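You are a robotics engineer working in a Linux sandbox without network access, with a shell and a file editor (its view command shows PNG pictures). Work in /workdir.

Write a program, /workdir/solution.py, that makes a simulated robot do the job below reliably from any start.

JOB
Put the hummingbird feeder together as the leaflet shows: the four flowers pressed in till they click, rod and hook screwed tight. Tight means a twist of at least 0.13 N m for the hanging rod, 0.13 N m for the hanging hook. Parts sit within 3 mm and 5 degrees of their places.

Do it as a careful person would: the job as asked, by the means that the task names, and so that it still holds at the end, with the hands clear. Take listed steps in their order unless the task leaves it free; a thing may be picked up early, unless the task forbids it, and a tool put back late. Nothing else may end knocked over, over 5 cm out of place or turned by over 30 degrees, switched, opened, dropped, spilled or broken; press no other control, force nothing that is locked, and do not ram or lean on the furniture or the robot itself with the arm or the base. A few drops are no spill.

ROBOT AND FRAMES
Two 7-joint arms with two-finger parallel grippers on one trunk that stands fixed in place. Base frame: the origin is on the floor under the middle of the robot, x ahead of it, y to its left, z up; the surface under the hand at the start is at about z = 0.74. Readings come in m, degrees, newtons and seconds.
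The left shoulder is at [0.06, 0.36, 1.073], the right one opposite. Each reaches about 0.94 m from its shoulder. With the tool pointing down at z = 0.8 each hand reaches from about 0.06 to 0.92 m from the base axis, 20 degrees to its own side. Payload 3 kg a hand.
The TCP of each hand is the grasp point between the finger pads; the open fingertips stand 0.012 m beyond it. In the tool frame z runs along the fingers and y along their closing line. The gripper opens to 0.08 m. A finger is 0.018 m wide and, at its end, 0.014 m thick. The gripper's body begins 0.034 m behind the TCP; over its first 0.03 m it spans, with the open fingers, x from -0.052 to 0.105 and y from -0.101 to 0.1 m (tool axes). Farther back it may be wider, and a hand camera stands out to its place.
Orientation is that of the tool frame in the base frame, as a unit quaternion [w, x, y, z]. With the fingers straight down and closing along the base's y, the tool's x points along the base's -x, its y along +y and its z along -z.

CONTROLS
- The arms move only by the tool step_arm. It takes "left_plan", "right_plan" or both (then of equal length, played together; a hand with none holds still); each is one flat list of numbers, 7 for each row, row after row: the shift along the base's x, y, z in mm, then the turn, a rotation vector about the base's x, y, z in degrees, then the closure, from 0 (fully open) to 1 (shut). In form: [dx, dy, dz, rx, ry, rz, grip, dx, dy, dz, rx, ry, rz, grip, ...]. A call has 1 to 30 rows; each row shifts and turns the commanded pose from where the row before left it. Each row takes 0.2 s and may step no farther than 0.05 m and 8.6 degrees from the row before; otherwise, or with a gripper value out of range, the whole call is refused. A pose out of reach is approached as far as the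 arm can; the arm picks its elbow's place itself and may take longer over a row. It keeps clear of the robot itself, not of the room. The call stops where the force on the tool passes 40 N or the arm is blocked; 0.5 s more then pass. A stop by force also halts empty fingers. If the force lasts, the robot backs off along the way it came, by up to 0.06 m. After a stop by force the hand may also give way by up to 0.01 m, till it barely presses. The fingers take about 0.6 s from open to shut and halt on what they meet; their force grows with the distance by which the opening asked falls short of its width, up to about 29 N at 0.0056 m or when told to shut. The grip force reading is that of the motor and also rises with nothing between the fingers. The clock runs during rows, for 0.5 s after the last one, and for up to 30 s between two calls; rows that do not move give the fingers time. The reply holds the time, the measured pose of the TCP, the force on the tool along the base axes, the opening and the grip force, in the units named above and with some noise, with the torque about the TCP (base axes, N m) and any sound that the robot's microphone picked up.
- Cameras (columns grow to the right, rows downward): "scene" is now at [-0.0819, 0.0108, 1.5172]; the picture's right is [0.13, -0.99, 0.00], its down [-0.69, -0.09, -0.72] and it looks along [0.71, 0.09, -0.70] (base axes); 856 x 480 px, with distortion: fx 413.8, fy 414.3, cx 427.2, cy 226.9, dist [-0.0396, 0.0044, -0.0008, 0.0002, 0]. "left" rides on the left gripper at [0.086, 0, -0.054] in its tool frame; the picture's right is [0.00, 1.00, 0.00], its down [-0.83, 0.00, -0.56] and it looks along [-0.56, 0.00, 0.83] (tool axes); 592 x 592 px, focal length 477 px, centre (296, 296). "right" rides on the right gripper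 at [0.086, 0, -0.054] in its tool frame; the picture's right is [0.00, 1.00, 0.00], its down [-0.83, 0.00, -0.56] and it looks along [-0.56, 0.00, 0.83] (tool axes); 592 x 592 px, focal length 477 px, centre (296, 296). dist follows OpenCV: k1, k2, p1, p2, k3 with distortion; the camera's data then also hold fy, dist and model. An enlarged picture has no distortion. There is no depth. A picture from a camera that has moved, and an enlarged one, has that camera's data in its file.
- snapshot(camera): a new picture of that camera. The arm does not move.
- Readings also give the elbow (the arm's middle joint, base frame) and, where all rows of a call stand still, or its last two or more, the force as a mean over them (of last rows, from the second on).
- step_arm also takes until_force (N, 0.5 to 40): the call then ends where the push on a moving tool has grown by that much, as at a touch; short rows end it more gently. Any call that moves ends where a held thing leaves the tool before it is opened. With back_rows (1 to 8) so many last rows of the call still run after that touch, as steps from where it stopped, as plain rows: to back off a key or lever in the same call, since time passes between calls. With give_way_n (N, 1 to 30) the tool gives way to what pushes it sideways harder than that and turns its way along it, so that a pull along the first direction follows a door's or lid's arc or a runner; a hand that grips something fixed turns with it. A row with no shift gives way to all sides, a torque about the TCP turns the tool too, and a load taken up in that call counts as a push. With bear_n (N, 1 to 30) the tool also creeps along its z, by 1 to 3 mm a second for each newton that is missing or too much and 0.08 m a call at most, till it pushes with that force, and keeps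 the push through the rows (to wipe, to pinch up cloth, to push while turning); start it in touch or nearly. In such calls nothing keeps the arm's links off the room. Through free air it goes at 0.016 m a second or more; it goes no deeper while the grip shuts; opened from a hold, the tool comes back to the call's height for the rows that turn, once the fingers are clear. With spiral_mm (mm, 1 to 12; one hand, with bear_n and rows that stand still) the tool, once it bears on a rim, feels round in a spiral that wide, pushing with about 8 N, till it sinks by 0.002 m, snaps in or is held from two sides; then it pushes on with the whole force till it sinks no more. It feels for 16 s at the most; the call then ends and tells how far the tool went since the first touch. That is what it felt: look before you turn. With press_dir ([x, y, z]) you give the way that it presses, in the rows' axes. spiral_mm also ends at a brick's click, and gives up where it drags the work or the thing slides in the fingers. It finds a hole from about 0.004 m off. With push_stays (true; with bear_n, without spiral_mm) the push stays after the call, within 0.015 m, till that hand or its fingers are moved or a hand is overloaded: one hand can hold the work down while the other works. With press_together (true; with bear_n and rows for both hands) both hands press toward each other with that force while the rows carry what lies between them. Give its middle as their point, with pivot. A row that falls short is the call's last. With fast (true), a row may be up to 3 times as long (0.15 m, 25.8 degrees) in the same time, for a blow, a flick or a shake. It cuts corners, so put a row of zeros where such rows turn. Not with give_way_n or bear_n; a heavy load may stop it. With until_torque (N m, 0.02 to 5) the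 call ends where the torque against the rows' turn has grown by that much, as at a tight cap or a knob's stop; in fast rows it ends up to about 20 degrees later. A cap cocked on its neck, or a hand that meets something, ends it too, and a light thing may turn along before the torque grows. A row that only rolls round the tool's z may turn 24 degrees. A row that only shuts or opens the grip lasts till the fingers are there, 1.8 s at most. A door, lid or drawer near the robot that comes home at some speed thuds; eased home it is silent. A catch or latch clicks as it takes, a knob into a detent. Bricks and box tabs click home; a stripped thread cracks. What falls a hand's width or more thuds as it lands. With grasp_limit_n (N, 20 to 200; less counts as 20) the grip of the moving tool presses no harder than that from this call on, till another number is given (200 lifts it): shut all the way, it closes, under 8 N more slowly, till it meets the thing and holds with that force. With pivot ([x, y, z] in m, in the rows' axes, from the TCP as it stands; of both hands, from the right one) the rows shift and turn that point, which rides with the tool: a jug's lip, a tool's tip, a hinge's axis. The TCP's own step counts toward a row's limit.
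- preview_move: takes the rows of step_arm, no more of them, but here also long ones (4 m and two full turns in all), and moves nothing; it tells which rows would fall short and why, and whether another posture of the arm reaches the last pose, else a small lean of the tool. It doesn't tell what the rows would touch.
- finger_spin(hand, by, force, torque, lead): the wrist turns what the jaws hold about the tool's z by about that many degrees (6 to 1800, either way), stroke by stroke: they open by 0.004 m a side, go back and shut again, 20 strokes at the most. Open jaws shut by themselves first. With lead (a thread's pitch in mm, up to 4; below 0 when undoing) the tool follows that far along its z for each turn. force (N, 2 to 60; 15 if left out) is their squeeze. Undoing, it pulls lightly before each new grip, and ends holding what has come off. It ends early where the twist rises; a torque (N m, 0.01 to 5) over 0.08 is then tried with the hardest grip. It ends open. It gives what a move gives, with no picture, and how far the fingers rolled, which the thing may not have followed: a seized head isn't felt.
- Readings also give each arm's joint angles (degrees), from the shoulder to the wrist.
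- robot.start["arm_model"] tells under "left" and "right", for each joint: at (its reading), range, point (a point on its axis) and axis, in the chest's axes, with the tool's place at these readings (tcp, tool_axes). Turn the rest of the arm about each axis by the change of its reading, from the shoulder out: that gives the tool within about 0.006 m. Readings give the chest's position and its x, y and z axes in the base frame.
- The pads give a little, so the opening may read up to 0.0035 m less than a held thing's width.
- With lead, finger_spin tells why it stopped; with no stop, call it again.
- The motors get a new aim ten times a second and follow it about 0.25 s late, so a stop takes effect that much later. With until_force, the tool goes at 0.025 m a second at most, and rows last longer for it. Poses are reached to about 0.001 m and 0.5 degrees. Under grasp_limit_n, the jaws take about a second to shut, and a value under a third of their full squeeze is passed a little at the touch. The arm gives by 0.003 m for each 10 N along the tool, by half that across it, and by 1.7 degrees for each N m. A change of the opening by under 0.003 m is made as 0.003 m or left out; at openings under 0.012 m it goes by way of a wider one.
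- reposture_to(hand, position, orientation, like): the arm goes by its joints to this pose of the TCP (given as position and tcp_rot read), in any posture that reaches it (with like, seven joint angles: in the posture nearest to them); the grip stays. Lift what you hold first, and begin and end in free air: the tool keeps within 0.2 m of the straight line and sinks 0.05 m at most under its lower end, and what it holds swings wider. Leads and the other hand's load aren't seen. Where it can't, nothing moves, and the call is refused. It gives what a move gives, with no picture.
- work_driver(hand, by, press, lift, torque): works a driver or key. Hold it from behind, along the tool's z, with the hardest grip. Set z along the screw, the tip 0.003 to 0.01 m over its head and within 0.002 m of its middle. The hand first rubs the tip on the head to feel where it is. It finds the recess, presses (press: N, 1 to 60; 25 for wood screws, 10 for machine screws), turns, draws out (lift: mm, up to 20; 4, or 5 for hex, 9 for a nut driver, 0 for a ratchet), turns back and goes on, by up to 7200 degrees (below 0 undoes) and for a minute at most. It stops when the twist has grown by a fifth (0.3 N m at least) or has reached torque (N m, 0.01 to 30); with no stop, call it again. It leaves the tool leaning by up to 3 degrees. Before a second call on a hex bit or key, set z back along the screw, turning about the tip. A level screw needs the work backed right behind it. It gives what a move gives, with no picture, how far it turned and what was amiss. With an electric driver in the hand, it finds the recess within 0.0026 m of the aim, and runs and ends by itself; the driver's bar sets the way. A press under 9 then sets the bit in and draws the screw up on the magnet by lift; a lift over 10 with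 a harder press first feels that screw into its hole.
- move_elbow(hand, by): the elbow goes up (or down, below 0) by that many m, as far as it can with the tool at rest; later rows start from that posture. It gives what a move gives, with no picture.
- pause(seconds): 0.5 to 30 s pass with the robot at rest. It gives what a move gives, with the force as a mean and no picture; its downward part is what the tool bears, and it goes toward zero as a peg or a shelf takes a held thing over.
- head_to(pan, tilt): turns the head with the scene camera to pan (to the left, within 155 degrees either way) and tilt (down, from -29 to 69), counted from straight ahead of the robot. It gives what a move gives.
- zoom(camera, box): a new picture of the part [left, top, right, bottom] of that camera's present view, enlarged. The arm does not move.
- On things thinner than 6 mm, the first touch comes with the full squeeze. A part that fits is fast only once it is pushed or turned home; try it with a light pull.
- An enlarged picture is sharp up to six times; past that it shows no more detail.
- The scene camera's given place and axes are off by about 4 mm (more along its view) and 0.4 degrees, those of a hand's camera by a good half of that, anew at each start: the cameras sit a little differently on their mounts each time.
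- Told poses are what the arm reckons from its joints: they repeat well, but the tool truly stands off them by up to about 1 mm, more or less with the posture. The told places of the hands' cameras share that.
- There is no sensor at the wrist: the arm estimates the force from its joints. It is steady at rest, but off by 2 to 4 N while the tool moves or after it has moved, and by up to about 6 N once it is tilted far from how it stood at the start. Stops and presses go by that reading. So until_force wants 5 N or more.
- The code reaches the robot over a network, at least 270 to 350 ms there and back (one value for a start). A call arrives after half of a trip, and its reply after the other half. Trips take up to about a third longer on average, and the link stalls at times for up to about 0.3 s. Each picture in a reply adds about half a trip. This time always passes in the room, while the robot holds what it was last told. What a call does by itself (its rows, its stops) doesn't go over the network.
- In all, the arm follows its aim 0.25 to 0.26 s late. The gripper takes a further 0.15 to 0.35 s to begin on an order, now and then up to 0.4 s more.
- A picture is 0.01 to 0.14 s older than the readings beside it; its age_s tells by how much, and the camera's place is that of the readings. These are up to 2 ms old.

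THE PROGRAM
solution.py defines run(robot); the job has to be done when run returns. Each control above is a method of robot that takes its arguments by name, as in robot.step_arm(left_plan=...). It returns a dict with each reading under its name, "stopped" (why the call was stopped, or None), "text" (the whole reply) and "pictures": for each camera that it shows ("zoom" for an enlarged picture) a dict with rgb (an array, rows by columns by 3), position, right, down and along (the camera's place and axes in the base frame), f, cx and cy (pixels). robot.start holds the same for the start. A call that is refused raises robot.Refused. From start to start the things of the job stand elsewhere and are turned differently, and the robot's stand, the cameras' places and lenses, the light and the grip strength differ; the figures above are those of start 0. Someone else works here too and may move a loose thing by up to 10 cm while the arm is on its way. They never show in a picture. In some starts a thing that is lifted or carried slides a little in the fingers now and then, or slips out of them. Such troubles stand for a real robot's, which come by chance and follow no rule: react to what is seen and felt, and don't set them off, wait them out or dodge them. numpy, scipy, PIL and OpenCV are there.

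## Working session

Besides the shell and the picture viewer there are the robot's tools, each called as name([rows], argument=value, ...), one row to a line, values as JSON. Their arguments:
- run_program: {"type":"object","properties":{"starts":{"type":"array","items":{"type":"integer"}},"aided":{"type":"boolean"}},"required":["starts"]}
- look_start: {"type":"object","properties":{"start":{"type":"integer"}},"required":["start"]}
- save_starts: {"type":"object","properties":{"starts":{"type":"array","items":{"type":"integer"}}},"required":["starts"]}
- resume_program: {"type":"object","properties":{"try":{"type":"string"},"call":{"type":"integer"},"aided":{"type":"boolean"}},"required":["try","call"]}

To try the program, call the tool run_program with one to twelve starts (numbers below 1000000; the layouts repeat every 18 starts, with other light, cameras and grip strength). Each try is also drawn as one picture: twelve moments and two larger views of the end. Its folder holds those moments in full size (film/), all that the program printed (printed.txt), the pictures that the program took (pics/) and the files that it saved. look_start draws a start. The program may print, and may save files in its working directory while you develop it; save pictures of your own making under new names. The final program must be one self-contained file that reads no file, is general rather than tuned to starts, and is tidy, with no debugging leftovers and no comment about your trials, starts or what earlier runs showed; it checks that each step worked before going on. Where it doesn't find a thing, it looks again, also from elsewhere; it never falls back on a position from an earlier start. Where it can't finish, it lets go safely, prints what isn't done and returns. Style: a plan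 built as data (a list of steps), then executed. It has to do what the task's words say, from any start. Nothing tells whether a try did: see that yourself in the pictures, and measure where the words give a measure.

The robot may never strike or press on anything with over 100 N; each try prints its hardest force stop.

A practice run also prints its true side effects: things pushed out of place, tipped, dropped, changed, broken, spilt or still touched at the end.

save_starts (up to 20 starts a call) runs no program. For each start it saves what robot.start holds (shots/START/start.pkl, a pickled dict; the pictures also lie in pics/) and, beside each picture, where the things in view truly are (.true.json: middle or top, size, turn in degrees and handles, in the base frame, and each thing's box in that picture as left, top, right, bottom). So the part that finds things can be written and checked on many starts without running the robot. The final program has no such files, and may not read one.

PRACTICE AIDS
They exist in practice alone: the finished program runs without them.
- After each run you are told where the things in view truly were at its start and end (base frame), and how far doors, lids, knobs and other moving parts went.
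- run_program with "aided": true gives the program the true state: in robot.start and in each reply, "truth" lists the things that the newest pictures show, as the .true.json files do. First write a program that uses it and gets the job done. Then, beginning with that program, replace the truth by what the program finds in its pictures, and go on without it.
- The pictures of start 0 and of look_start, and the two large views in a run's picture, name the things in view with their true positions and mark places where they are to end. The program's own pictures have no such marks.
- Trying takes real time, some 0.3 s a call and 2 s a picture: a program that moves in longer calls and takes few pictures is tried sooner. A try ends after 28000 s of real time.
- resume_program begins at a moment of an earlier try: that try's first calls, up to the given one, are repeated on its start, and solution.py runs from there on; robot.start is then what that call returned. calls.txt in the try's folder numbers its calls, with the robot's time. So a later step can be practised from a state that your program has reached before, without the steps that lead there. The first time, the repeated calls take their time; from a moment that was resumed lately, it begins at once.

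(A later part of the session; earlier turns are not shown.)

```bash
cd /workdir; cat dev/p8_builder.py
```

```text
# ---------------------------------------------------------------- doing the work

SWEEPS = [((0.73, 0.28), (130, -130)), ((0.73, -0.1), (130, -130)), ((0.62, 0.08), (130, -130)),
          ((0.68, -0.22), (150, -100)), ((0.74, 0.1), (115, -155)), ((0.64, -0.08), (115, -155)), ((0.66, 0.32), (115, -155))]
HOVER = 0.014
POKES = [0 * X, 0 * X, *around(X * 1.2 * MM, 5), *around(X * 2.2 * MM, 7)]
TIGHTEN_AT = {"left": 20, "right": -60}
TWIST = 0.2


class Builder:
    """The skills of the two hands."""

    def __init__(self, robot):
        self.link = Link(robot)
        self.hands = [Hand(self.link, name) for name in HANDS]
        self.scene = Scene(near_edge(robot.start["pictures"]["scene"]))
        self.planner = Planner(self.scene, self.hands)
        self.other = self.planner.other

    # ------------------------------------------------------------ getting about

    def travel(self, hand, goal, posture=None, yielding=True):
        """Takes a hand to a pose in free air; if the other arm is in the way, that is parked first."""
        q, room = hand.arm.postures(goal) if posture is None else hand.arm.solve(goal, posture, rounds=8)
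        if room[0] < 0:
            raise Trouble(f"a pose is out of the {hand.name} hand's reach")
        if norm(np.r_[difference(hand.pose, goal)] / np.repeat([2 * MM, 1], 3)) < 1:
            return
        route = self.planner.route(hand, goal, q[0])
        if not route and yielding:
            self.park(self.other(hand), False)
            route = self.planner.route(hand, goal, q[0])
        if not route and norm(place(goal) - place(self.parking(hand))) > 0.01:
            self.park(hand, False)
            route = self.planner.route(hand, goal, q[0])
        if not route:
            raise Trouble(f"there is no free way for the {hand.name} arm")
        (start, end), postures = route
        if norm(place(start) - place(hand.pose)) > 3 * MM:
            hand.move(start, pace=0.035)
        try:
            hand.repose(end, postures[1])
        except Refusal:
            for between in np.linspace(*postures, 4)[1:]:
                hand.repose(hand.arm.forward(between)[0][0], between)
        if norm(place(goal) - place(end)) > 3 * MM and hand.move(goal)["stopped"]:
            raise Trouble(f"the {hand.name} hand met something on its way")

    def parking(self, hand):
        return pose([0.45, hand.side * 0.45, 1.02], DOWN)

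    def park(self, hand, yielding=True):
        self.travel(hand, self.parking(hand), yielding=yielding)

    def withdraw(self, hand, opening):
        hand.jaws(opening)
        hand.move(backed(hand.pose, APPROACH))

    # ------------------------------------------------------------ finding things

    def overlook(self, centre, azimuths):
        """Two pictures of the table round a centre, from two sides."""
        pairs = sorted(zip(self.hands, azimuths), key=lambda pair: pair[0].side * (place(pair[0].pose)[1] - centre[1]))
        for first, (hand, azimuth) in zip((True, False), pairs):
            if not hand.load:
                hand.jaws(WIDE)
            self.travel(hand, pose(centre + turn(UP, azimuth) @ [0.2, 0, 0.375], tool(azimuth)), yielding=first)
        for hand in self.hands:
            if not hand.calibrated and not hand.load:
                hand.calibrate()
            if hand.balance is None:
                hand.balance_colours()
        return [hand.look() for hand in self.hands]

    def survey(self):
        """Finds the board and all loose parts anew, looking from further places till none is missing."""
        scene = self.scene
        sweeps = SWEEPS[1:] + SWEEPS[:1] if scene.mounted(COVER) else SWEEPS
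        before, scene.board, scene.loose = scene.besides(*scene.feeder), None, []
        scene.unseen = before
        for centre, azimuths in sweeps:
            centre = np.array([*centre, TABLE])
            try:
                views = self.overlook(centre, azimuths)
            except Trouble:
                continue
            self.find_feeder(views, centre)
            for shape in {DISH, COVER, BOARD}.intersection(scene.missing()):
                found = scene.find_big(shape, views, centre)
                if found is not None and abs(place(found)[1] - centre[1]) < 0.24:
                    scene.add(Thing(shape, found))
            if scene.board or centre[1] < 0.2:
                self.find_small(views, centre)
            scene.note_bare(views)
            if not scene.missing():
                break
        scene.unseen = []

    def find_small(self, views, centre):
        scene, tried = self.scene, []
        for colour in ("yellow", "red"):
            while shapes := {shape for shape in scene.missing() if shape.colour == colour and shape is not COVER}:
                middles = [(lump.min(0) + lump.max(0)) / 2 for lump in lumps(colour, views, centre, scene.things)]
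                point = next((p for p in middles if all(norm(p - q) > 0.015 for q in tried)), None)
                if point is None:
                    break
                radius = max(shape.radius for shape in shapes) + 0.025
                thing = recognise(shapes, [hand.look(point, radius).among(scene.things, colour, point) for hand in self.hands], point)
                if thing:
                    scene.add(thing)
                else:
                    tried.append(point)

    def find_feeder(self, views, centre):
        """Takes up the feeder's place and turn from pictures in which it may have moved; tells whether it showed."""
        scene = self.scene
        if not scene.feeder:
            return False
        base = (scene.mounted(COVER) or scene.feeder)[0]
        found = scene.find_big(base.shape, views, centre, place(base.pose)[2])
        if found is None:
            return False
        spin = wrapped(heading(axes(found) @ X) - heading(axes(base.pose) @ X), 90)
        scene.shift_feeder(base, pose(place(found), axes(base.pose)))
        if scene.mounted(FLOWER):
            spin = scene.feeder_spin(views, 180)
        scene.shift_feeder(base, base.pose @ pose(R=turn(UP, spin)))
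        return True

    def sight(self, hand, thing, doubt, starts=None):
        """Brings a thing's pose up to date from the hand's own camera, close by."""
        view = hand.look(thing.middle, thing.shape.radius + 0.012)
        view = view.among(self.scene.besides(thing), thing.shape.colour, thing.middle)
        found = best_fit(thing.shape, [thing.pose] if starts is None else starts, [view], doubt, slack=0.05)
        if found.score < SURE:
            raise Trouble(f"the {thing.shape.name} is not where it should be")
        thing.pose = found.pose

    def sight_load(self, hand):
        """Finds how the load sits in the fingers, in which it may have slid or swung."""
        moves = [pose(np.array([x, 0, z]) * MM, turn(Y, spin)) for x, z, spin in
                 ((0, 0, 0), (0, 0, 15), (0, 0, -15), (0, 5, 0), (4, 0, 0), (-4, 0, 0), (0, 3, 35), (0, 3, -35))]
        self.sight(hand, hand.load, (2, 2, 2, 10, 10, 10), [hand.pose @ move @ hand.seat for move in moves])
        hand.seat = inverse(hand.pose) @ hand.load.pose

    def compare(self, hand, part, base):
        """Fits a part and the base that it goes on in pictures of both hands; returns their fits."""
        watcher, scene = self.other(hand), self.scene
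        views = [hand.look(), watcher.look(carry(part.pose, UP * 5 * MM), max(part.shape.radius, 0.05) + 0.01)]
        views[1].screens += hand.screens()
        things, doubts = (part, base), ((3, 3, 3, 8, 8, 8), (4, 4, 1, 0.3, 0.3, 4))
        for reaches in ((6, 5, 4, 3, 2), (2, 1.5, 1, 0.7, 0.7)):
            sets = [[view.among([t for t in {*scene.things, part} if t is not thing], thing.shape.colour, part.middle)
                     for view in views] for thing in things]
            fits = fit_together([t.shape for t in things], [t.pose for t in things], sets, doubts, reaches, (0.05, 2.5))
            if reaches[0] > 2:
                part.pose, views = fits[0].pose, fits[0].views
                scene.shift_feeder(base, fits[1].pose)
        return fits

    # ------------------------------------------------------------ taking and passing parts

    def close_in(self, hand, thing, hold, grip):
        """Goes from the approach pose onto a thing, with a last look at it, and shuts the jaws."""
        self.sight(hand, thing, (3, 3, 2, 3, 3, 3))
        goal = thing.pose @ grip
        hand.settle(backed(goal, 0.03))
        hand.move(goal, until_force=7)
        if norm(place(goal) - place(hand.pose)) > 3 * MM:
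            hand.move(goal, until_force=7)
        if norm(place(goal) - place(hand.pose)) > 3 * MM:
            raise Trouble(f"the {hand.name} hand met something short of the {thing.shape.name}")
        hand.take(thing, hold)

    def fetch(self, step):
        """Gets a loose part of the step's shape into a hand that can mount it; returns that hand."""
        for _ in range(3):
            way = self.planner.pickup([t for t in self.scene.loose if t.shape is step.shape], self.seats(step))
            if way is None:
                raise Trouble(f"no {step.shape.name} is in sight and within reach")
            hand, thing = way.hand, way.thing
            hand.jaws(way.hold.opening)
            self.travel(hand, backed(thing.pose @ way.grip, APPROACH), way.posture)
            self.close_in(hand, thing, way.hold, way.grip)
            self.scene.loose.remove(thing)
            hand.step(UP * 0.05, pace=0.008)
            if step.base:
                self.sight_load(hand)
            if way.use != "shift":
                return hand if way.use == "mount" else self.hand_over(hand)
            self.put_down(hand)
            self.survey()
        raise Trouble(f"the {step.shape.name} offers no grip by which to mount it")

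    def hand_over(self, giver):
        taker, thing = self.other(giver), giver.load
        meeting = self.planner.meeting(giver, thing.shape, giver.hold, giver.seat)
        if meeting is None:
            raise Trouble(f"the hands cannot meet to pass the {thing.shape.name}")
        self.travel(giver, meeting.giver.pose, meeting.giver.posture)
        taker.jaws(meeting.hold.opening)
        self.travel(taker, backed(meeting.taker.pose, APPROACH), meeting.taker.posture, yielding=False)
        self.sight_load(giver)
        self.close_in(taker, Thing(thing.shape, thing.pose), meeting.hold, meeting.grip)
        self.withdraw(giver, giver.hold.opening)
        return taker

    def put_down(self, hand):
        """Sets the load on a free spot of the table: upright if the grip allows, else as it lay before."""
        thing, hold, scene = hand.load, hand.hold, self.scene
        spots, gaps = scene.free_spots(thing.shape.radius, np.arange(-0.24, 0.3, 0.02))
        spot = spots[np.argmax(np.minimum(gaps, 0.09) - 0.1 * norm(spots[:, :2] - [0.65, 0]))]
        for rest, drop in ((axes(upright(thing.pose)), 0), (hand.taken, 0), (hand.taken, 0.004), (hand.taken, 0.015)):
            poses = spun(pose(spot + UP * (drop - (thing.shape.corners @ rest.T)[:, 2].min()), rest)) @ inverse(hand.seat)
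            options = self.planner.options(hand, poses, self.planner.clearance(poses, 0, hold.boxes, scene.obstacles(spot)))
            if options:
                self.travel(hand, shifted(options[0].pose, UP * 0.02), options[0].posture)
                hand.step(-UP * 0.021, until_force=6)
                scene.loose.append(thing)
                return self.withdraw(hand, hold.opening)
        raise Trouble(f"there is no place to put the {thing.shape.name} down")

    def recover(self):
        """Frees both hands, from whatever state they are in."""
        for hand in sorted(self.hands, key=lambda hand: hand.load is not None):
            if hand.load in self.scene.feeder or hand.load and all(h.load for h in self.hands):
                self.withdraw(hand, hand.hold.opening)
            elif hand.load:
                hand.step(UP * 0.04)
            elif box_gaps(hand.pose[None], hand.boxes(), np.vstack([self.scene.obstacles(), self.other(hand).shell()]))[0] < 0.02:
                self.withdraw(hand, hand.opening + 8 * MM if hand.closure < 1 or hand.opening > MM else 0)
        for hand in self.hands:
            if hand.load:
                self.put_down(hand)

    # ------------------------------------------------------------ mounting parts

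    def seats(self, step):
        """The poses in which the step's part may end."""
        scene = self.scene
        if step.base is None:
            dish = next((thing for thing in scene.loose if thing.shape is DISH), None)
            spots, gaps = scene.free_spots(0.096, np.arange(0, 0.24, 0.01), but=dish)
            stretch = np.max([norm(spots - hand.arm.points[0] * [1, 1, 0] - UP * TABLE) for hand in self.hands], 0)
            return pose(spots[[np.argmax(np.minimum(gaps, 0.08) - 0.1 * stretch - np.maximum(stretch - 0.74, 0))]])
        seats = scene.mounted(step.base)[0].pose @ pose(np.array(step.seats) * MM)
        return np.array([T for T in seats if all(norm(place(T) - place(t.pose)) > 0.01 for t in scene.mounted(step.shape))])

    def bring(self, hand, step):
        """Carries the load to above a seat; returns that seat."""
        seats = self.seats(step)
        best = self.planner.delivery(hand, hand.hold, hand.seat, seats)
        if best is None:
            raise Trouble(f"the {hand.name} hand cannot bring the {step.shape.name} to its place")
        self.travel(hand, shifted(best.pose, UP * (step.rim * MM + HOVER)), best.posture)
        return seats[np.argmin(norm(place(seats) - place(hand.load.pose)))]

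    def watch(self, hand, seat):
        """Sets the other hand where its camera sees the load and its seat."""
        watcher, part = self.other(hand), hand.load
        points = np.vstack([carry(part.pose, part.shape.sparse[part.shape.sparse[:, 2] < 0.025]),
                            place(seat) + circle(0.02, 0.01, n=16)])
        best = self.planner.lookout(hand, points)
        if best is None:
            raise Trouble(f"the {watcher.name} hand finds no place to watch from")
        watcher.jaws(WIDE)
        self.travel(watcher, best.pose, best.posture, yielding=False)

    def align(self, hand, base, offset):
        """Brings the load upright over its seat on the base; returns the seat as seen, or None if the base isn't there."""
        for _ in range(4):
            held, found = self.compare(hand, hand.load, base)
            if held.score < SURE:
                self.sight_load(hand)
                continue
            if found.score < SURE * 0.75:
                return None
            hand.seat = inverse(hand.pose) @ held.pose
            seat = carry(found.pose, offset)
            goal = pose([*seat[:2], place(held.pose)[2]], axes(upright(held.pose))) @ inverse(hand.seat)
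            shift, spin = difference(hand.pose, goal)
            if norm(shift) < 3 * MM and norm(spin) < 2.5:
                return seat
            hand.settle(goal)
        raise Trouble(f"the {hand.load.shape.name} does not line up with the {base.shape.name}")

    def insert(self, step):
        """Fetches the part and lowers it into its seat; returns the hand, which still holds it, and the part as seated."""
        hand, base = self.fetch(step), self.scene.mounted(step.base)[0]
        offset = None
        for poke in POKES:
            if offset is None:
                seat = self.bring(hand, step)
                offset = place(inverse(base.pose) @ seat)
                self.watch(hand, seat)
            seat = self.align(hand, base, offset)
            if seat is None:
                hand.step(UP * 0.04)
                centre = place(base.pose)
                if not self.find_feeder(self.overlook(np.array([*centre[:2], TABLE]), (130, -130)), centre):
                    raise Trouble("the feeder is not where it was")
                offset = None
                continue
            above = pose(seat + poke + UP * (step.rim * MM + 3 * MM), axes(upright(hand.load.pose))) @ inverse(hand.seat)
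            hand.settle(above)
            for _ in range(2):
                hand.step(-UP * (place(hand.load.pose)[2] - seat[2] + MM), until_force=6)
                if place(hand.load.pose)[2] - seat[2] < step.entered * MM:
                    return hand, Thing(step.shape, pose(carry(base.pose, offset), axes(upright(hand.load.pose))))
            hand.move(shifted(above, UP * (HOVER - 3 * MM)))
        raise Trouble(f"the {step.shape.name} does not go onto the {step.base.name}")

    def set_out(self, step):
        """Sets the dish where both hands can work on it."""
        hand = self.fetch(step)
        dish, seat = hand.load, self.bring(hand, step)
        hand.step(-UP * (place(dish.pose)[2] - TABLE + 2 * MM), until_force=6)
        self.withdraw(hand, hand.hold.opening)
        dish.pose = seat
        self.sight(hand, dish, STANDING)
        self.scene.feeder.append(dish)

    def set_on(self, step):
        """Lays a part on its seat and checks that it stays there."""
        hand, part = self.insert(step)
        base = self.scene.mounted(step.base)[0]
        self.withdraw(hand, hand.hold.opening)
        found, under = self.compare(hand, part, base)
        miss = norm(place(found.pose) - carry(under.pose, np.array(step.seats[0]) * MM))
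        if found.score < SURE * 0.75 or miss > 2.5 * MM or angle(axis(found.pose), UP) > 4:
            raise Trouble(f"the {part.shape.name} does not sit in its place")
        part.pose = pose(carry(base.pose, np.array(step.seats[0]) * MM), axes(upright(found.pose)))
        self.scene.feeder.append(part)

    def press_in(self, step):
        """Presses a part into its seat till it clicks."""
        self.link.heard = ""
        hand, part = self.insert(step)
        for force in (18, 26, 35):
            hand.step(-UP * 0.02, pace=0.002, until_force=force)
            if "snap" in self.link.heard or "click" in self.link.heard:
                self.scene.feeder.append(part)
                return self.withdraw(hand, hand.hold.opening)
        raise Trouble(f"the {part.shape.name} does not click")

    # ------------------------------------------------------------ screwing

    def screw_on(self, step):
        if not self.scene.mounted(step.shape):
            self.start_thread(self.insert(step)[0])
        part = self.scene.mounted(step.shape)[0]
        hand = self.come_over(part)
        for _ in range(3):
            self.run_down(hand, part)
            if self.tighten(hand, part, step):
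                return
        raise Trouble(f"the {step.shape.name} does not get tight")

    def start_thread(self, hand):
        """Turns the part back, then on as far as the wrist goes, so that its thread takes before it is let go."""
        part = hand.load
        self.park(self.other(hand), False)
        hand.roll(hand.joints[6] + 190, about=place(part.pose))
        hand.roll(-295, about=place(part.pose), bear_n=7, press_dir=[0, 0, -1])
        self.scene.feeder.append(part)
        self.withdraw(hand, 0.045)

    def come_over(self, part):
        """Sets the hand that has most room there round a part on the feeder, with open jaws."""
        hold = HOLDS[part.shape][0]
        poses = upright(part.pose) @ hold.grips
        found = [(option.cost + (hand.name == "left") * 1.5 + abs(option.posture[6] + 100) / 200, hand, option)
                 for hand in self.hands for option in self.planner.options(hand, poses, np.zeros(len(poses)))]
        if not found:
            raise Trouble(f"the {part.shape.name} is out of reach")
        _, hand, best = min(found, key=lambda entry: entry[0])
        self.park(self.other(hand))
        hand.jaws(0.045)
        self.travel(hand, backed(best.pose, APPROACH), best.posture)
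        self.sight_screw(hand, part)
        if hand.move(self.screw_grip(hand, part), until_force=7)["stopped"]:
            raise Trouble(f"the {hand.name} hand met something short of the {part.shape.name}")
        return hand

    def screw_grip(self, hand, part):
        """The upright grip on a part that is nearest to the hand's pose."""
        hold = HOLDS[part.shape][0]
        spin = wrapped(heading(axes(part.pose) @ X) - hand.azimuth, 180) if part.shape.repeat else 0
        return pose(carry(part.pose, place(hold.grips[0])), tool(hand.azimuth + spin))

    def sight_screw(self, hand, part):
        """Checks that a part stands on its thread; returns by how much the feeder has turned since the last look."""
        scene, cover = self.scene, self.scene.mounted(COVER)[0]
        try:
            self.sight(hand, part, (2, 2, 1, 1, 1, 8))
        except Trouble:
            scene.feeder.remove(part)
            raise
        seen = part.pose
        scene.shift_feeder(cover, pose(place(seen), axes(cover.pose)))
        spin = scene.feeder_spin([hand.look()], 45)
        scene.shift_feeder(cover, cover.pose @ pose(R=turn(UP, spin)))
        part.pose = upright(seen)
        return spin

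    def stroke(self, hand, part, degrees):
        """One turn of the part with a light push, then half a turn back with open jaws and a look."""
        goal = self.screw_grip(hand, part)
        shift, spin = difference(hand.pose, goal)
        if norm(shift) > 0.8 * MM or norm(spin) > 1.5:
            hand.step(shift, spin)
        hand.take(part, HOLDS[part.shape][0])
        hand.roll(-degrees, bear_n=7)
        hand.jaws(0.045)
        hand.roll(180)
        return self.sight_screw(hand, part)

    def run_down(self, hand, part):
        """Screws the part down till the whole feeder turns along with it."""
        for _ in range(24):
            if abs(self.stroke(hand, part, 225 if hand.joints[6] < -120 else min(135, 105 - hand.joints[6]))) > 8:
                return
        raise Trouble(f"the {part.shape.name} does not come down on its thread")

    def tighten(self, hand, part, step):
        """Twists the seated part while the other hand holds the feeder down; tells whether the twist was felt."""
        helper = self.other(hand)
        self.stroke(hand, part, max((hand.azimuth - TIGHTEN_AT[hand.name] + 180 + 60) % 360 - 60, 10))
        hand.settle(self.screw_grip(hand, part))
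        lean = self.planner.leaning(hand)
        if lean is None:
            raise Trouble("the second hand finds no place to hold the feeder")
        helper.jaws(0)
        self.travel(helper, backed(shifted(lean.pose, UP * 8 * MM), 0.07), lean.posture, yielding=False)
        helper.move(shifted(lean.pose, UP * 8 * MM), until_force=10)
        helper.step(-UP * 0.014, until_force=5)
        helper.rows([STILL] * 4, bear_n=25, push_stays=True, press_dir=[0, 0, -1])
        for degrees in (step.past, 8, 8):
            hand.take(part, HOLDS[part.shape][0])
            hand.rows([(0 * X, -UP * degrees / 6)] * 6)
            twist = hand.twist()
            hand.jaws(0.045)
            twist -= hand.twist()
            if twist > TWIST:
                break
        helper.step(UP * 0.012)
        self.withdraw(helper, 0)
        self.park(helper, False)
        if twist > TWIST:
            self.withdraw(hand, 0.045)
        return twist > TWIST


# ---------------------------------------------------------------- the plan

# seats: places on the base; rim: height over the seat at which the part first meets the base; entered: height at
# which it is surely in (all mm); past: turn of the hand that tightens a seated screw (degrees).
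Step = namedtuple("Step", "text skill shape base seats rim entered past", defaults=(None, None, 0, 0, 0))
PLAN = [
    Step("set the dish out", Builder.set_out, DISH),
    Step("put the cover on the dish", Builder.set_on, COVER, DISH, [(0, 0, 28)], rim=22, entered=3),
    *(Step(f"press in flower {number}", Builder.press_in, FLOWER, COVER, around((52, 0, 1.9), 4), rim=8.6, entered=4)
      for number in (1, 2, 3, 4)),
    Step("screw the rod on", Builder.screw_on, ROD, COVER, [(0, 0, 24)], rim=12, entered=9, past=18),
    Step("slip the ant moat onto the rod", Builder.set_on, MOAT, ROD, [(0, 0, 94)], rim=35, entered=3),
    Step("screw the hook on", Builder.screw_on, HOOK, ROD, [(0, 0, 119)], rim=10, entered=7.5, past=26),
]
ATTEMPTS = 7


def patiently(action):
    """Repeats an action that may be interrupted by further trouble."""
    for _ in range(3):
        try:
            return action()
        except Trouble as trouble:
            print(f"  {trouble}")


def carry_out(builder, step):
    for attempt in range(ATTEMPTS):
        try:
            if attempt or not builder.scene.things:
                builder.survey()
            step.skill(builder, step)
            return True
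        except Trouble as trouble:
            print(f"{step.text}: {trouble}")
            patiently(builder.recover)
    return False


def run(robot):
    builder = Builder(robot)
    for hand in builder.hands:
        hand.calibrate()
    for number, step in enumerate(PLAN):
        if not carry_out(builder, step):
            print("Not done:", "; ".join(later.text for later in PLAN[number:]))
            break
        print("Done:", step.text)
    for hand in builder.hands:
        patiently(lambda: builder.park(hand))
```

```bash
cd /workdir; cat dev/t.py; echo ------; cat dev/t2.py; echo -----; cat dev/t3.py; echo ----; cat dev/t_survey.py; cat runs/029_start1/log.txt | tail -60
```

```text
exec(open('/workdir/dev/dv.py').read())
from scipy.optimize import minimize
D=[]
for run,n,xy in (('027_start1',0,(552.2,140.3)),('027_start4',0,(553.8,139.8)),('027_start7',0,(553.9,169.7)),('027_start15',0,(562,179.8)),('027_start15',1,(562,179.8))):
    d=undump(sorted(glob.glob(f'runs/{run}/d*compare.pkl'))[n]); D.append((d['views'][1][1],pose([xy[0]*MM,xy[1]*MM,TABLE])))
def shape(p): return Shape("dish","pale",0,[lathe((p[0],0),(p[1],p[2]),(p[3],p[4]),(74.1,34),n=64)])
def cost(p,show=False):
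    S=shape(p); c=0
    for v,T in D:
        pts,way,miss,clear=match(S,T,v,3*MM); w=clear; c+=np.sum(w*np.minimum(np.abs(miss)/MM,2.5))/w.sum()
        if show:
            z=np.round((pts[:,2]-TABLE)/MM/5)*5; print({int(k):round(float(np.median(miss[z==k])/MM),1) for k in np.unique(z)},round(clear.mean(),2))
    return c
cost([55,63,7,71,14],1)
for p0 in ([58,65,6,71,14],[57,68,8,72,20]):
    r=minimize(cost,p0,method='Nelder-Mead',options=dict(maxfev=250,initial_simplex=np.vstack([p0,p0+np.eye(5)*1.5]))); print(r.x,r.fun); cost(r.x,1)
------
exec(open('/workdir/dev/dv.py').read())
B=state('027_start1',6); l,r=B.hands; B.link.state['right_opening']=.045; B.link.state['left_opening']=.045
print(l.arm.low,l.arm.high)
rng=np.random.default_rng(0)
for w,h in ((r,l),(l,r)):
  c=np.array([.555,.138,.768]); print('worker',w.name)
  for az in np.arange(30,171,20)*h.side:
    out=f'{az:5d}'
    for tilt in (-36,-43):
        R=tool(az,tilt); T=pose(c+turn(UP,az)@[.05,0,.0125]-R@[.009,0,.012],R)
        seeds=np.tile(Arm.EASY,(60,1))+rng.uniform(-1,1,(60,7))*[30,20,60,20,130,30,100]
        q=seeds
        for _ in range(3): q,room=h.arm.solve(np.tile(T,(60,1,1)),q,rounds=8)
        q0,r0=h.arm.postures(T); q=np.vstack([q0,q]); room=np.r_[r0,room]; ok=room>8; ok[0]=True; q=q[ok]
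        best=(-9,); dflt=-9
        for waz in az+180+np.arange(-20,61,20):
            put(w,pose(c+UP*.122,tool(waz)))
            shell=np.vstack([w.shell(w.pose@pose(R=turn(UP,s))) for s in (0,15,30)])[::2]
            g=np.minimum(ball_gaps(h.arm.balls(q),np.vstack([shell,w.links()])),box_gaps(T[None],gripper_boxes(0),shell)+.02)
            i=g.argmax(); dflt=max(dflt,g[0])
            if g[i]>best[0]: best=(g[i],waz-az-180,q[i])
        out+=f' | {tilt} default {dflt/MM:4.0f} best {best[0]/MM:4.0f} w{best[1]:3d} {best[2].round().astype(int).tolist()}'
    print(out)
-----
exec(open('/workdir/dev/dv.py').read())
import json
for s in map(int,sys.argv[1:]):
    SS=survey_data(s); b=[bal(w) for w in SS[0]['wide']]; S=SS[0]; W=[V(w,k) for w,k in zip(S['wide'],b)]
    things=[Thing(SHAPES[n],T) for n,T in load(f'dev/world{s}.pkl')[0]]; out=f'{s:2d}'
    tb=[t for f in glob.glob(f'shots/{s}/pics/*true.json') for t in (lambda j:j if isinstance(j,list) else next(v for v in j.values() if isinstance(v,list)))(json.load(open(f))) if 'board' in t['name']][0]
    for slack in (0,3,6):
        f=fit(BOARD,things[0].pose,W,STANDING,reaches=(5,3,2,1.5,1.5),slack=slack or 1.5)
        off=[(a.eye-v.eye)*(slack>0) for a,v in zip(f.views,W)]; eb=np.r_[place(f.pose)[:2]-tb.get('centre',tb.get('middle'))[:2],0]; E=[]
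        for t in things[3:]:
            if t.shape is not FLOWER: continue
            tr,zz=min(S['zooms'],key=lambda z:norm(z[0]['centre']-t.middle))
            Z=[V(z,k).moved(o).among([x for x in things if x is not t],'yellow',t.middle) for z,k,o in zip(zz,b,off)]
            T=fit(t.shape,shifted(t.pose,np.mean(off,0)),Z).pose; c=carry(T,t.shape.corners); E.append((c.min(0)+c.max(0))/2-tr['centre']-eb)
        out+=f' | {f.score:.2f} b{mm(eb[:2])} rel {mm(np.median(E,0))}'
    print(out,flush=True)
----
import sys,time; exec(open('/workdir/dev/dv.py').read())
WORLD={}
for s in map(int,sys.argv[2:]):
    SS=survey_data(s); B=[bal(w) for w in SS[0]['wide']]; t0=time.time(); line_=f'{s:2d}'; known=[]
    for shape,k in ((BOARD,0),(DISH,1),(COVER,1)):
        W=[V(w,b) for w,b in zip(SS[k]['wide'],B)]
        known.append(Thing(shape,best_fit(shape,flat_guesses(shape,W,SS[k]['centre']),W,STANDING,reaches=(10,7,5,3,2,1.5,1.5),slack=1.5).pose))
    S=SS[0]; W=[V(w,b) for w,b in zip(S['wide'],B)]; tried=[]; ims=[]
    want=[FLOWER]*4+[ROD,HOOK,MOAT]
    for colour in ('yellow','red'):
        while any(w.colour==colour for w in want):
            L=[p for p in lumps(colour,W,S['centre'],known) if all(norm(p.mean(0)-q)>.02 for q in tried)]
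            if not L: break
            p=(L[0].min(0)+L[0].max(0))/2; tried.append(L[0].mean(0))
            t,zz=min(S['zooms'],key=lambda z:norm(z[0]['centre']-p)); d=norm(t['centre']-p)
            Z=[V(z,b) for z,b in zip(zz,B)] if d<.035 else W
            Z=[z.among(known,colour,p) for z in Z]
            k=recognise({w for w in want if w.colour==colour},Z,p)
            if not k: line_+=f' | none d{d/MM:.0f}'; continue
            tl=angle(axis(k.pose),UP); good=k.shape.name in t['name'] and d<.035 and abs(tl-t['tilt'])<6
            line_+=f" | {k.shape.name[:4]} {k.score:.2f} {tl-t['tilt']:.0f}"+('' if good else f" BAD d{d/MM:.0f} n{len(L[0])} {t['name'][-6:]} {tl:.0f}/{t['tilt']}")
            known.append(k); want.remove(k.shape)
            if k.score<.8: ims+=[draw(v,[(k.shape,k.pose)]) for v in fit(k.shape,k.pose,Z,(.01,)*6).views]
    print(line_,'MISSING',[w.name for w in want],round(time.time()-t0),flush=True)
    pickle.dump(([(k.shape.name,k.pose) for k in known],ims),open(f'dev/world{s}.pkl','wb'))
[ 284  449.8] ===== 6 screw the rod on
[ 284  449.8]  pickup  -> right mount hold0 cost 1.0 [766.4, -133.6, 745.8] t0.1 h-2
[ 287  457.8]  travel right -> [767.3, -135.0, 893.3] t0 az-2 q[12, 46, 8, 76, -7, 58, -157]
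[ 288  457.8]  sight right rod 0.84 moved(tool) [-0.2, 1.8, -1.2] 0.2deg [766.3, -135.6, 747.0] t0.2 h-2
[ 292  465.2]  take rod -> 20.1
[ 294  467.9]  sight right rod 0.78 moved(tool) [0.7, -0.4, -1.4] 0.8deg [766.4, -134.7, 797.9] t0.6 h-1
[ 294  467.9]   park left
[ 295  471.4]    travel left -> [450.3, 450.0, 1020.0] t0 az-180 q[-10, -22, -3, 150, -2, 52, -12]
[ 298  478.2]  travel right -> [555.4, 139.9, 914.1] t1 az-88 q[39, 37, 8, 88, -5, 56, -44]
[ 298  478.2]  lookout right -> cost 3.1
[ 300  483.8]  travel left -> [608.5, 340.2, 940.8] t18 az75 q[-4, 13, 2, 122, 21, 53, -121]
[ 302  483.8]  compare rod 0.82 0.81 part [555.2, 139.6, 818.4] t0.3 h-87 by [-0.4, 0.8, 0.3] base [554.9, 137.6, 768.1] t0.1 h4 by [-0.2, -1.2, 0.2]
[ 305  490.1]    ~ step_arm right {'until_force': 6} stopped in row 1 (right hand): force F [1.2, 0.3, 1.7] at [554.6, 138.9, 894.4]
[ 305  490.1] insert  -> load [554.9, 137.7, 798.4] t0.1 h-86 seat [554.8, 137.6, 791.9] t0.0 h-86
[ 305  490.1] start_thread right
[ 305  490.1]  park left
[ 306  493.8]   travel left -> [450.4, 450.0, 1020.3] t0 az180 q[-11, -22, -2, 150, -1, 52, -12]
[ 311  511.9] come_over rod
[ 311  511.9]  park left
[ 311  511.9]   travel left -> [450.2, 449.8, 1020.0] t0 az180 q[-11, -22, -2, 150, -1, 52, -12]
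[ 314  521.2]  travel right -> [555.6, 138.3, 945.1] t0 az-25 q[38, 35, 9, 88, -6, 58, -106]
[ 315  521.2]  sight right rod 0.72 moved(tool) [0.5, 0.2, 0.3] 0.4deg [555.9, 137.2, 797.3] t0.3 h124
[ 321  530.7] asis start rod [556.0, 137.0, 862.0] 36.0 0 cover -36.0 hand [556.1, 137.2, 894.7] -25 F [ 0.  -0.9  1. ] 0.045
[ 324  534.1]   shut rod [556.0, 137.0, 862.0] 36.0 0 cover -36.0 hand [556.1, 137.2, 894.7] -25 F [-0.1 -1.   1.3] 0.0198
[ 327  539.4]   turned rod [556.0, 137.0, 861.0] -144.0 0 cover -36.0 hand [556.3, 137.3, 894.0] 155 F [ 2.1 -1.3  5.4] 0.0198
[ 330  543.3]   open rod [556.0, 137.0, 861.0] -144.0 0 cover -36.0 hand [556.3, 137.4, 894.0] 155 F [ 1.  -0.8  0.3] 0.045
[ 333  548.1]   back rod [556.0, 137.0, 862.0] -75.0 0 cover -36.0 hand [555.3, 137.1, 891.9] -25 F [0.4 1.2 3.9] 0.045
[ 334  548.1] sight right rod 0.78 moved(tool) [0.2, -0.1, 0.4] 0.3deg [555.8, 137.3, 797.0] t0.3 h123
[ 339  554.3] high start rod [556.0, 137.0, 862.0] -75.0 0 cover -36.0 hand [555.8, 137.9, 899.3] -25 F [-0.7 -0.7  1.9] 0.045
[ 342  557.9]   shut rod [556.0, 138.0, 862.0] -75.0 0 cover -36.0 hand [555.8, 137.8, 899.2] -25 F [-1.1 -1.1  1.8] 0.0195
[ 345  563.1]   turned rod [556.0, 138.0, 861.0] 106.0 0 cover -37.0 hand [557.1, 137.9, 898.4] 155 F [-0.9 -2.8  8.7] 0.0195
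[ 348  567.0]   open rod [556.0, 138.0, 861.0] 106.0 0 cover -37.0 hand [557.1, 137.8, 898.4] 154 F [-0.8 -0.2  2.3] 0.0453
[ 351  571.7]   back rod [556.0, 138.0, 861.0] 106.0 0 cover -37.0 hand [555.9, 138.0, 894.4] -25 F [-0.4  1.2  2.1] 0.0453
[ 352  571.7] sight right rod 0.71 moved(tool) [0.1, -1.0, 0.7] 0.2deg [556.1, 138.2, 796.4] t0.2 h124
[ 356  576.5] nobear start rod [556.0, 138.0, 861.0] 106.0 0 cover -37.0 hand [556.0, 138.1, 893.5] -25 F [-0.2  1.3  2.1] 0.0453
[ 359  580.5]   shut rod [556.0, 138.0, 861.0] 106.0 0 cover -37.0 hand [556.0, 138.1, 893.4] -25 F [0.2 1.9 2.3] 0.0198
[ 362  585.8]   turned rod [556.0, 138.0, 861.0] -73.0 0 cover -97.0 hand [556.4, 138.0, 893.2] 155 F [2.8 0.3 1.4] 0.0198
[ 365  590.2]   open rod [556.0, 138.0, 861.0] -73.0 0 cover -97.0 hand [556.5, 138.1, 893.5] 155 F [2.8 0.6 1.4] 0.0446
[ 368  595.0]   back rod [556.0, 138.0, 861.0] -73.0 0 cover -97.0 hand [556.3, 137.6, 893.9] -25 F [0.8 1.4 1.3] 0.0446
[ 369  595.0] sight right rod 0.71 moved(tool) [-0.5, 0.2, 0.4] 0.3deg [555.3, 138.2, 795.9] t0.3 h124
[ 373  599.7] slow start rod [556.0, 138.0, 861.0] -73.0 0 cover -97.0 hand [555.3, 138.4, 892.9] -25 F [0.7 1.6 0.9] 0.0446
[ 376  603.9]   shut rod [556.0, 138.0, 861.0] -73.0 0 cover -97.0 hand [555.3, 138.4, 893.0] -25 F [0.8 0.8 3.4] 0.0195
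[ 379  610.6]   turned rod [556.0, 139.0, 860.0] 107.0 0 cover -97.0 hand [556.2, 138.3, 892.4] 155 F [ 1.4 -1.3  5.9] 0.0195
[ 382  614.6]   open rod [556.0, 139.0, 860.0] 107.0 0 cover -97.0 hand [556.2, 138.2, 892.4] 155 F [0.7 0.4 0.2] 0.0446
[ 385  619.4]   back rod [556.0, 139.0, 860.0] -173.0 0 cover -97.0 hand [554.8, 138.3, 890.6] -25 F [-0.3  0.8  4.9] 0.0446
[ 386  619.4] sight right rod 0.73 moved(tool) [0.4, -0.7, 0.3] 0.4deg [555.6, 138.9, 795.7] t0.4 h125
[ 391  625.5] nobear high start rod [556.0, 139.0, 860.0] -173.0 0 cover -97.0 hand [555.2, 139.1, 897.9] -25 F [ 0.  -0.2  1.8] 0.0446
[ 394  629.5]   shut rod [556.0, 139.0, 861.0] -173.0 0 cover -97.0 hand [555.2, 139.0, 897.9] -25 F [-0.4 -0.6  1.7] 0.0198
[ 397  634.9]   turned rod [554.0, 139.0, 860.0] 7.0 0 cover -109.0 hand [554.9, 138.8, 897.5] 155 F [0.5 1.8 0.6] 0.0198
[ 400  639.2]   open rod [554.0, 140.0, 860.0] 7.0 0 cover -109.0 hand [554.9, 139.1, 897.7] 155 F [ 0.7  1.5 -0.4] 0.0446
[ 403  644.0]   back rod [554.0, 140.0, 860.0] 7.0 0 cover -109.0 hand [555.5, 138.9, 897.8] -25 F [0.2 0.6 1.8] 0.0446
[ 404  644.0] sight right rod 0.67 moved(tool) [-1.2, -0.1, 0.1] 0.1deg [554.4, 139.5, 795.6] t0.1 h125
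[ 409  650.2] bear3 start rod [554.0, 140.0, 860.0] 7.0 0 cover -109.0 hand [554.4, 139.0, 898.6] -25 F [1.2 0.2 1.6] 0.0446
[ 412  655.2]   shut rod [554.0, 140.0, 860.0] 7.0 0 cover -109.0 hand [554.7, 139.6, 897.6] -25 F [ 1.1 -0.3  2.1] 0.0198
[ 415  660.5]   turned rod [555.0, 139.0, 860.0] -173.0 0 cover -171.0 hand [554.6, 139.3, 897.0] 155 F [ 0.9 -0.4  3.9] 0.0198
[ 418  664.0]   open rod [555.0, 139.0, 860.0] -173.0 0 cover -171.0 hand [554.6, 139.4, 896.0] 155 F [ 0.6 -0.3  1.8] 0.0446
[ 421  669.4]   back rod [555.0, 139.0, 860.0] -173.0 0 cover -171.0 hand [554.8, 139.1, 895.5] -25 F [0.5 1.5 2.4] 0.0446
[ 422  669.4] sight right rod 0.73 moved(tool) [0.8, -0.2, 0.6] 0.3deg [554.8, 139.5, 795.0] t0.3 h125
```

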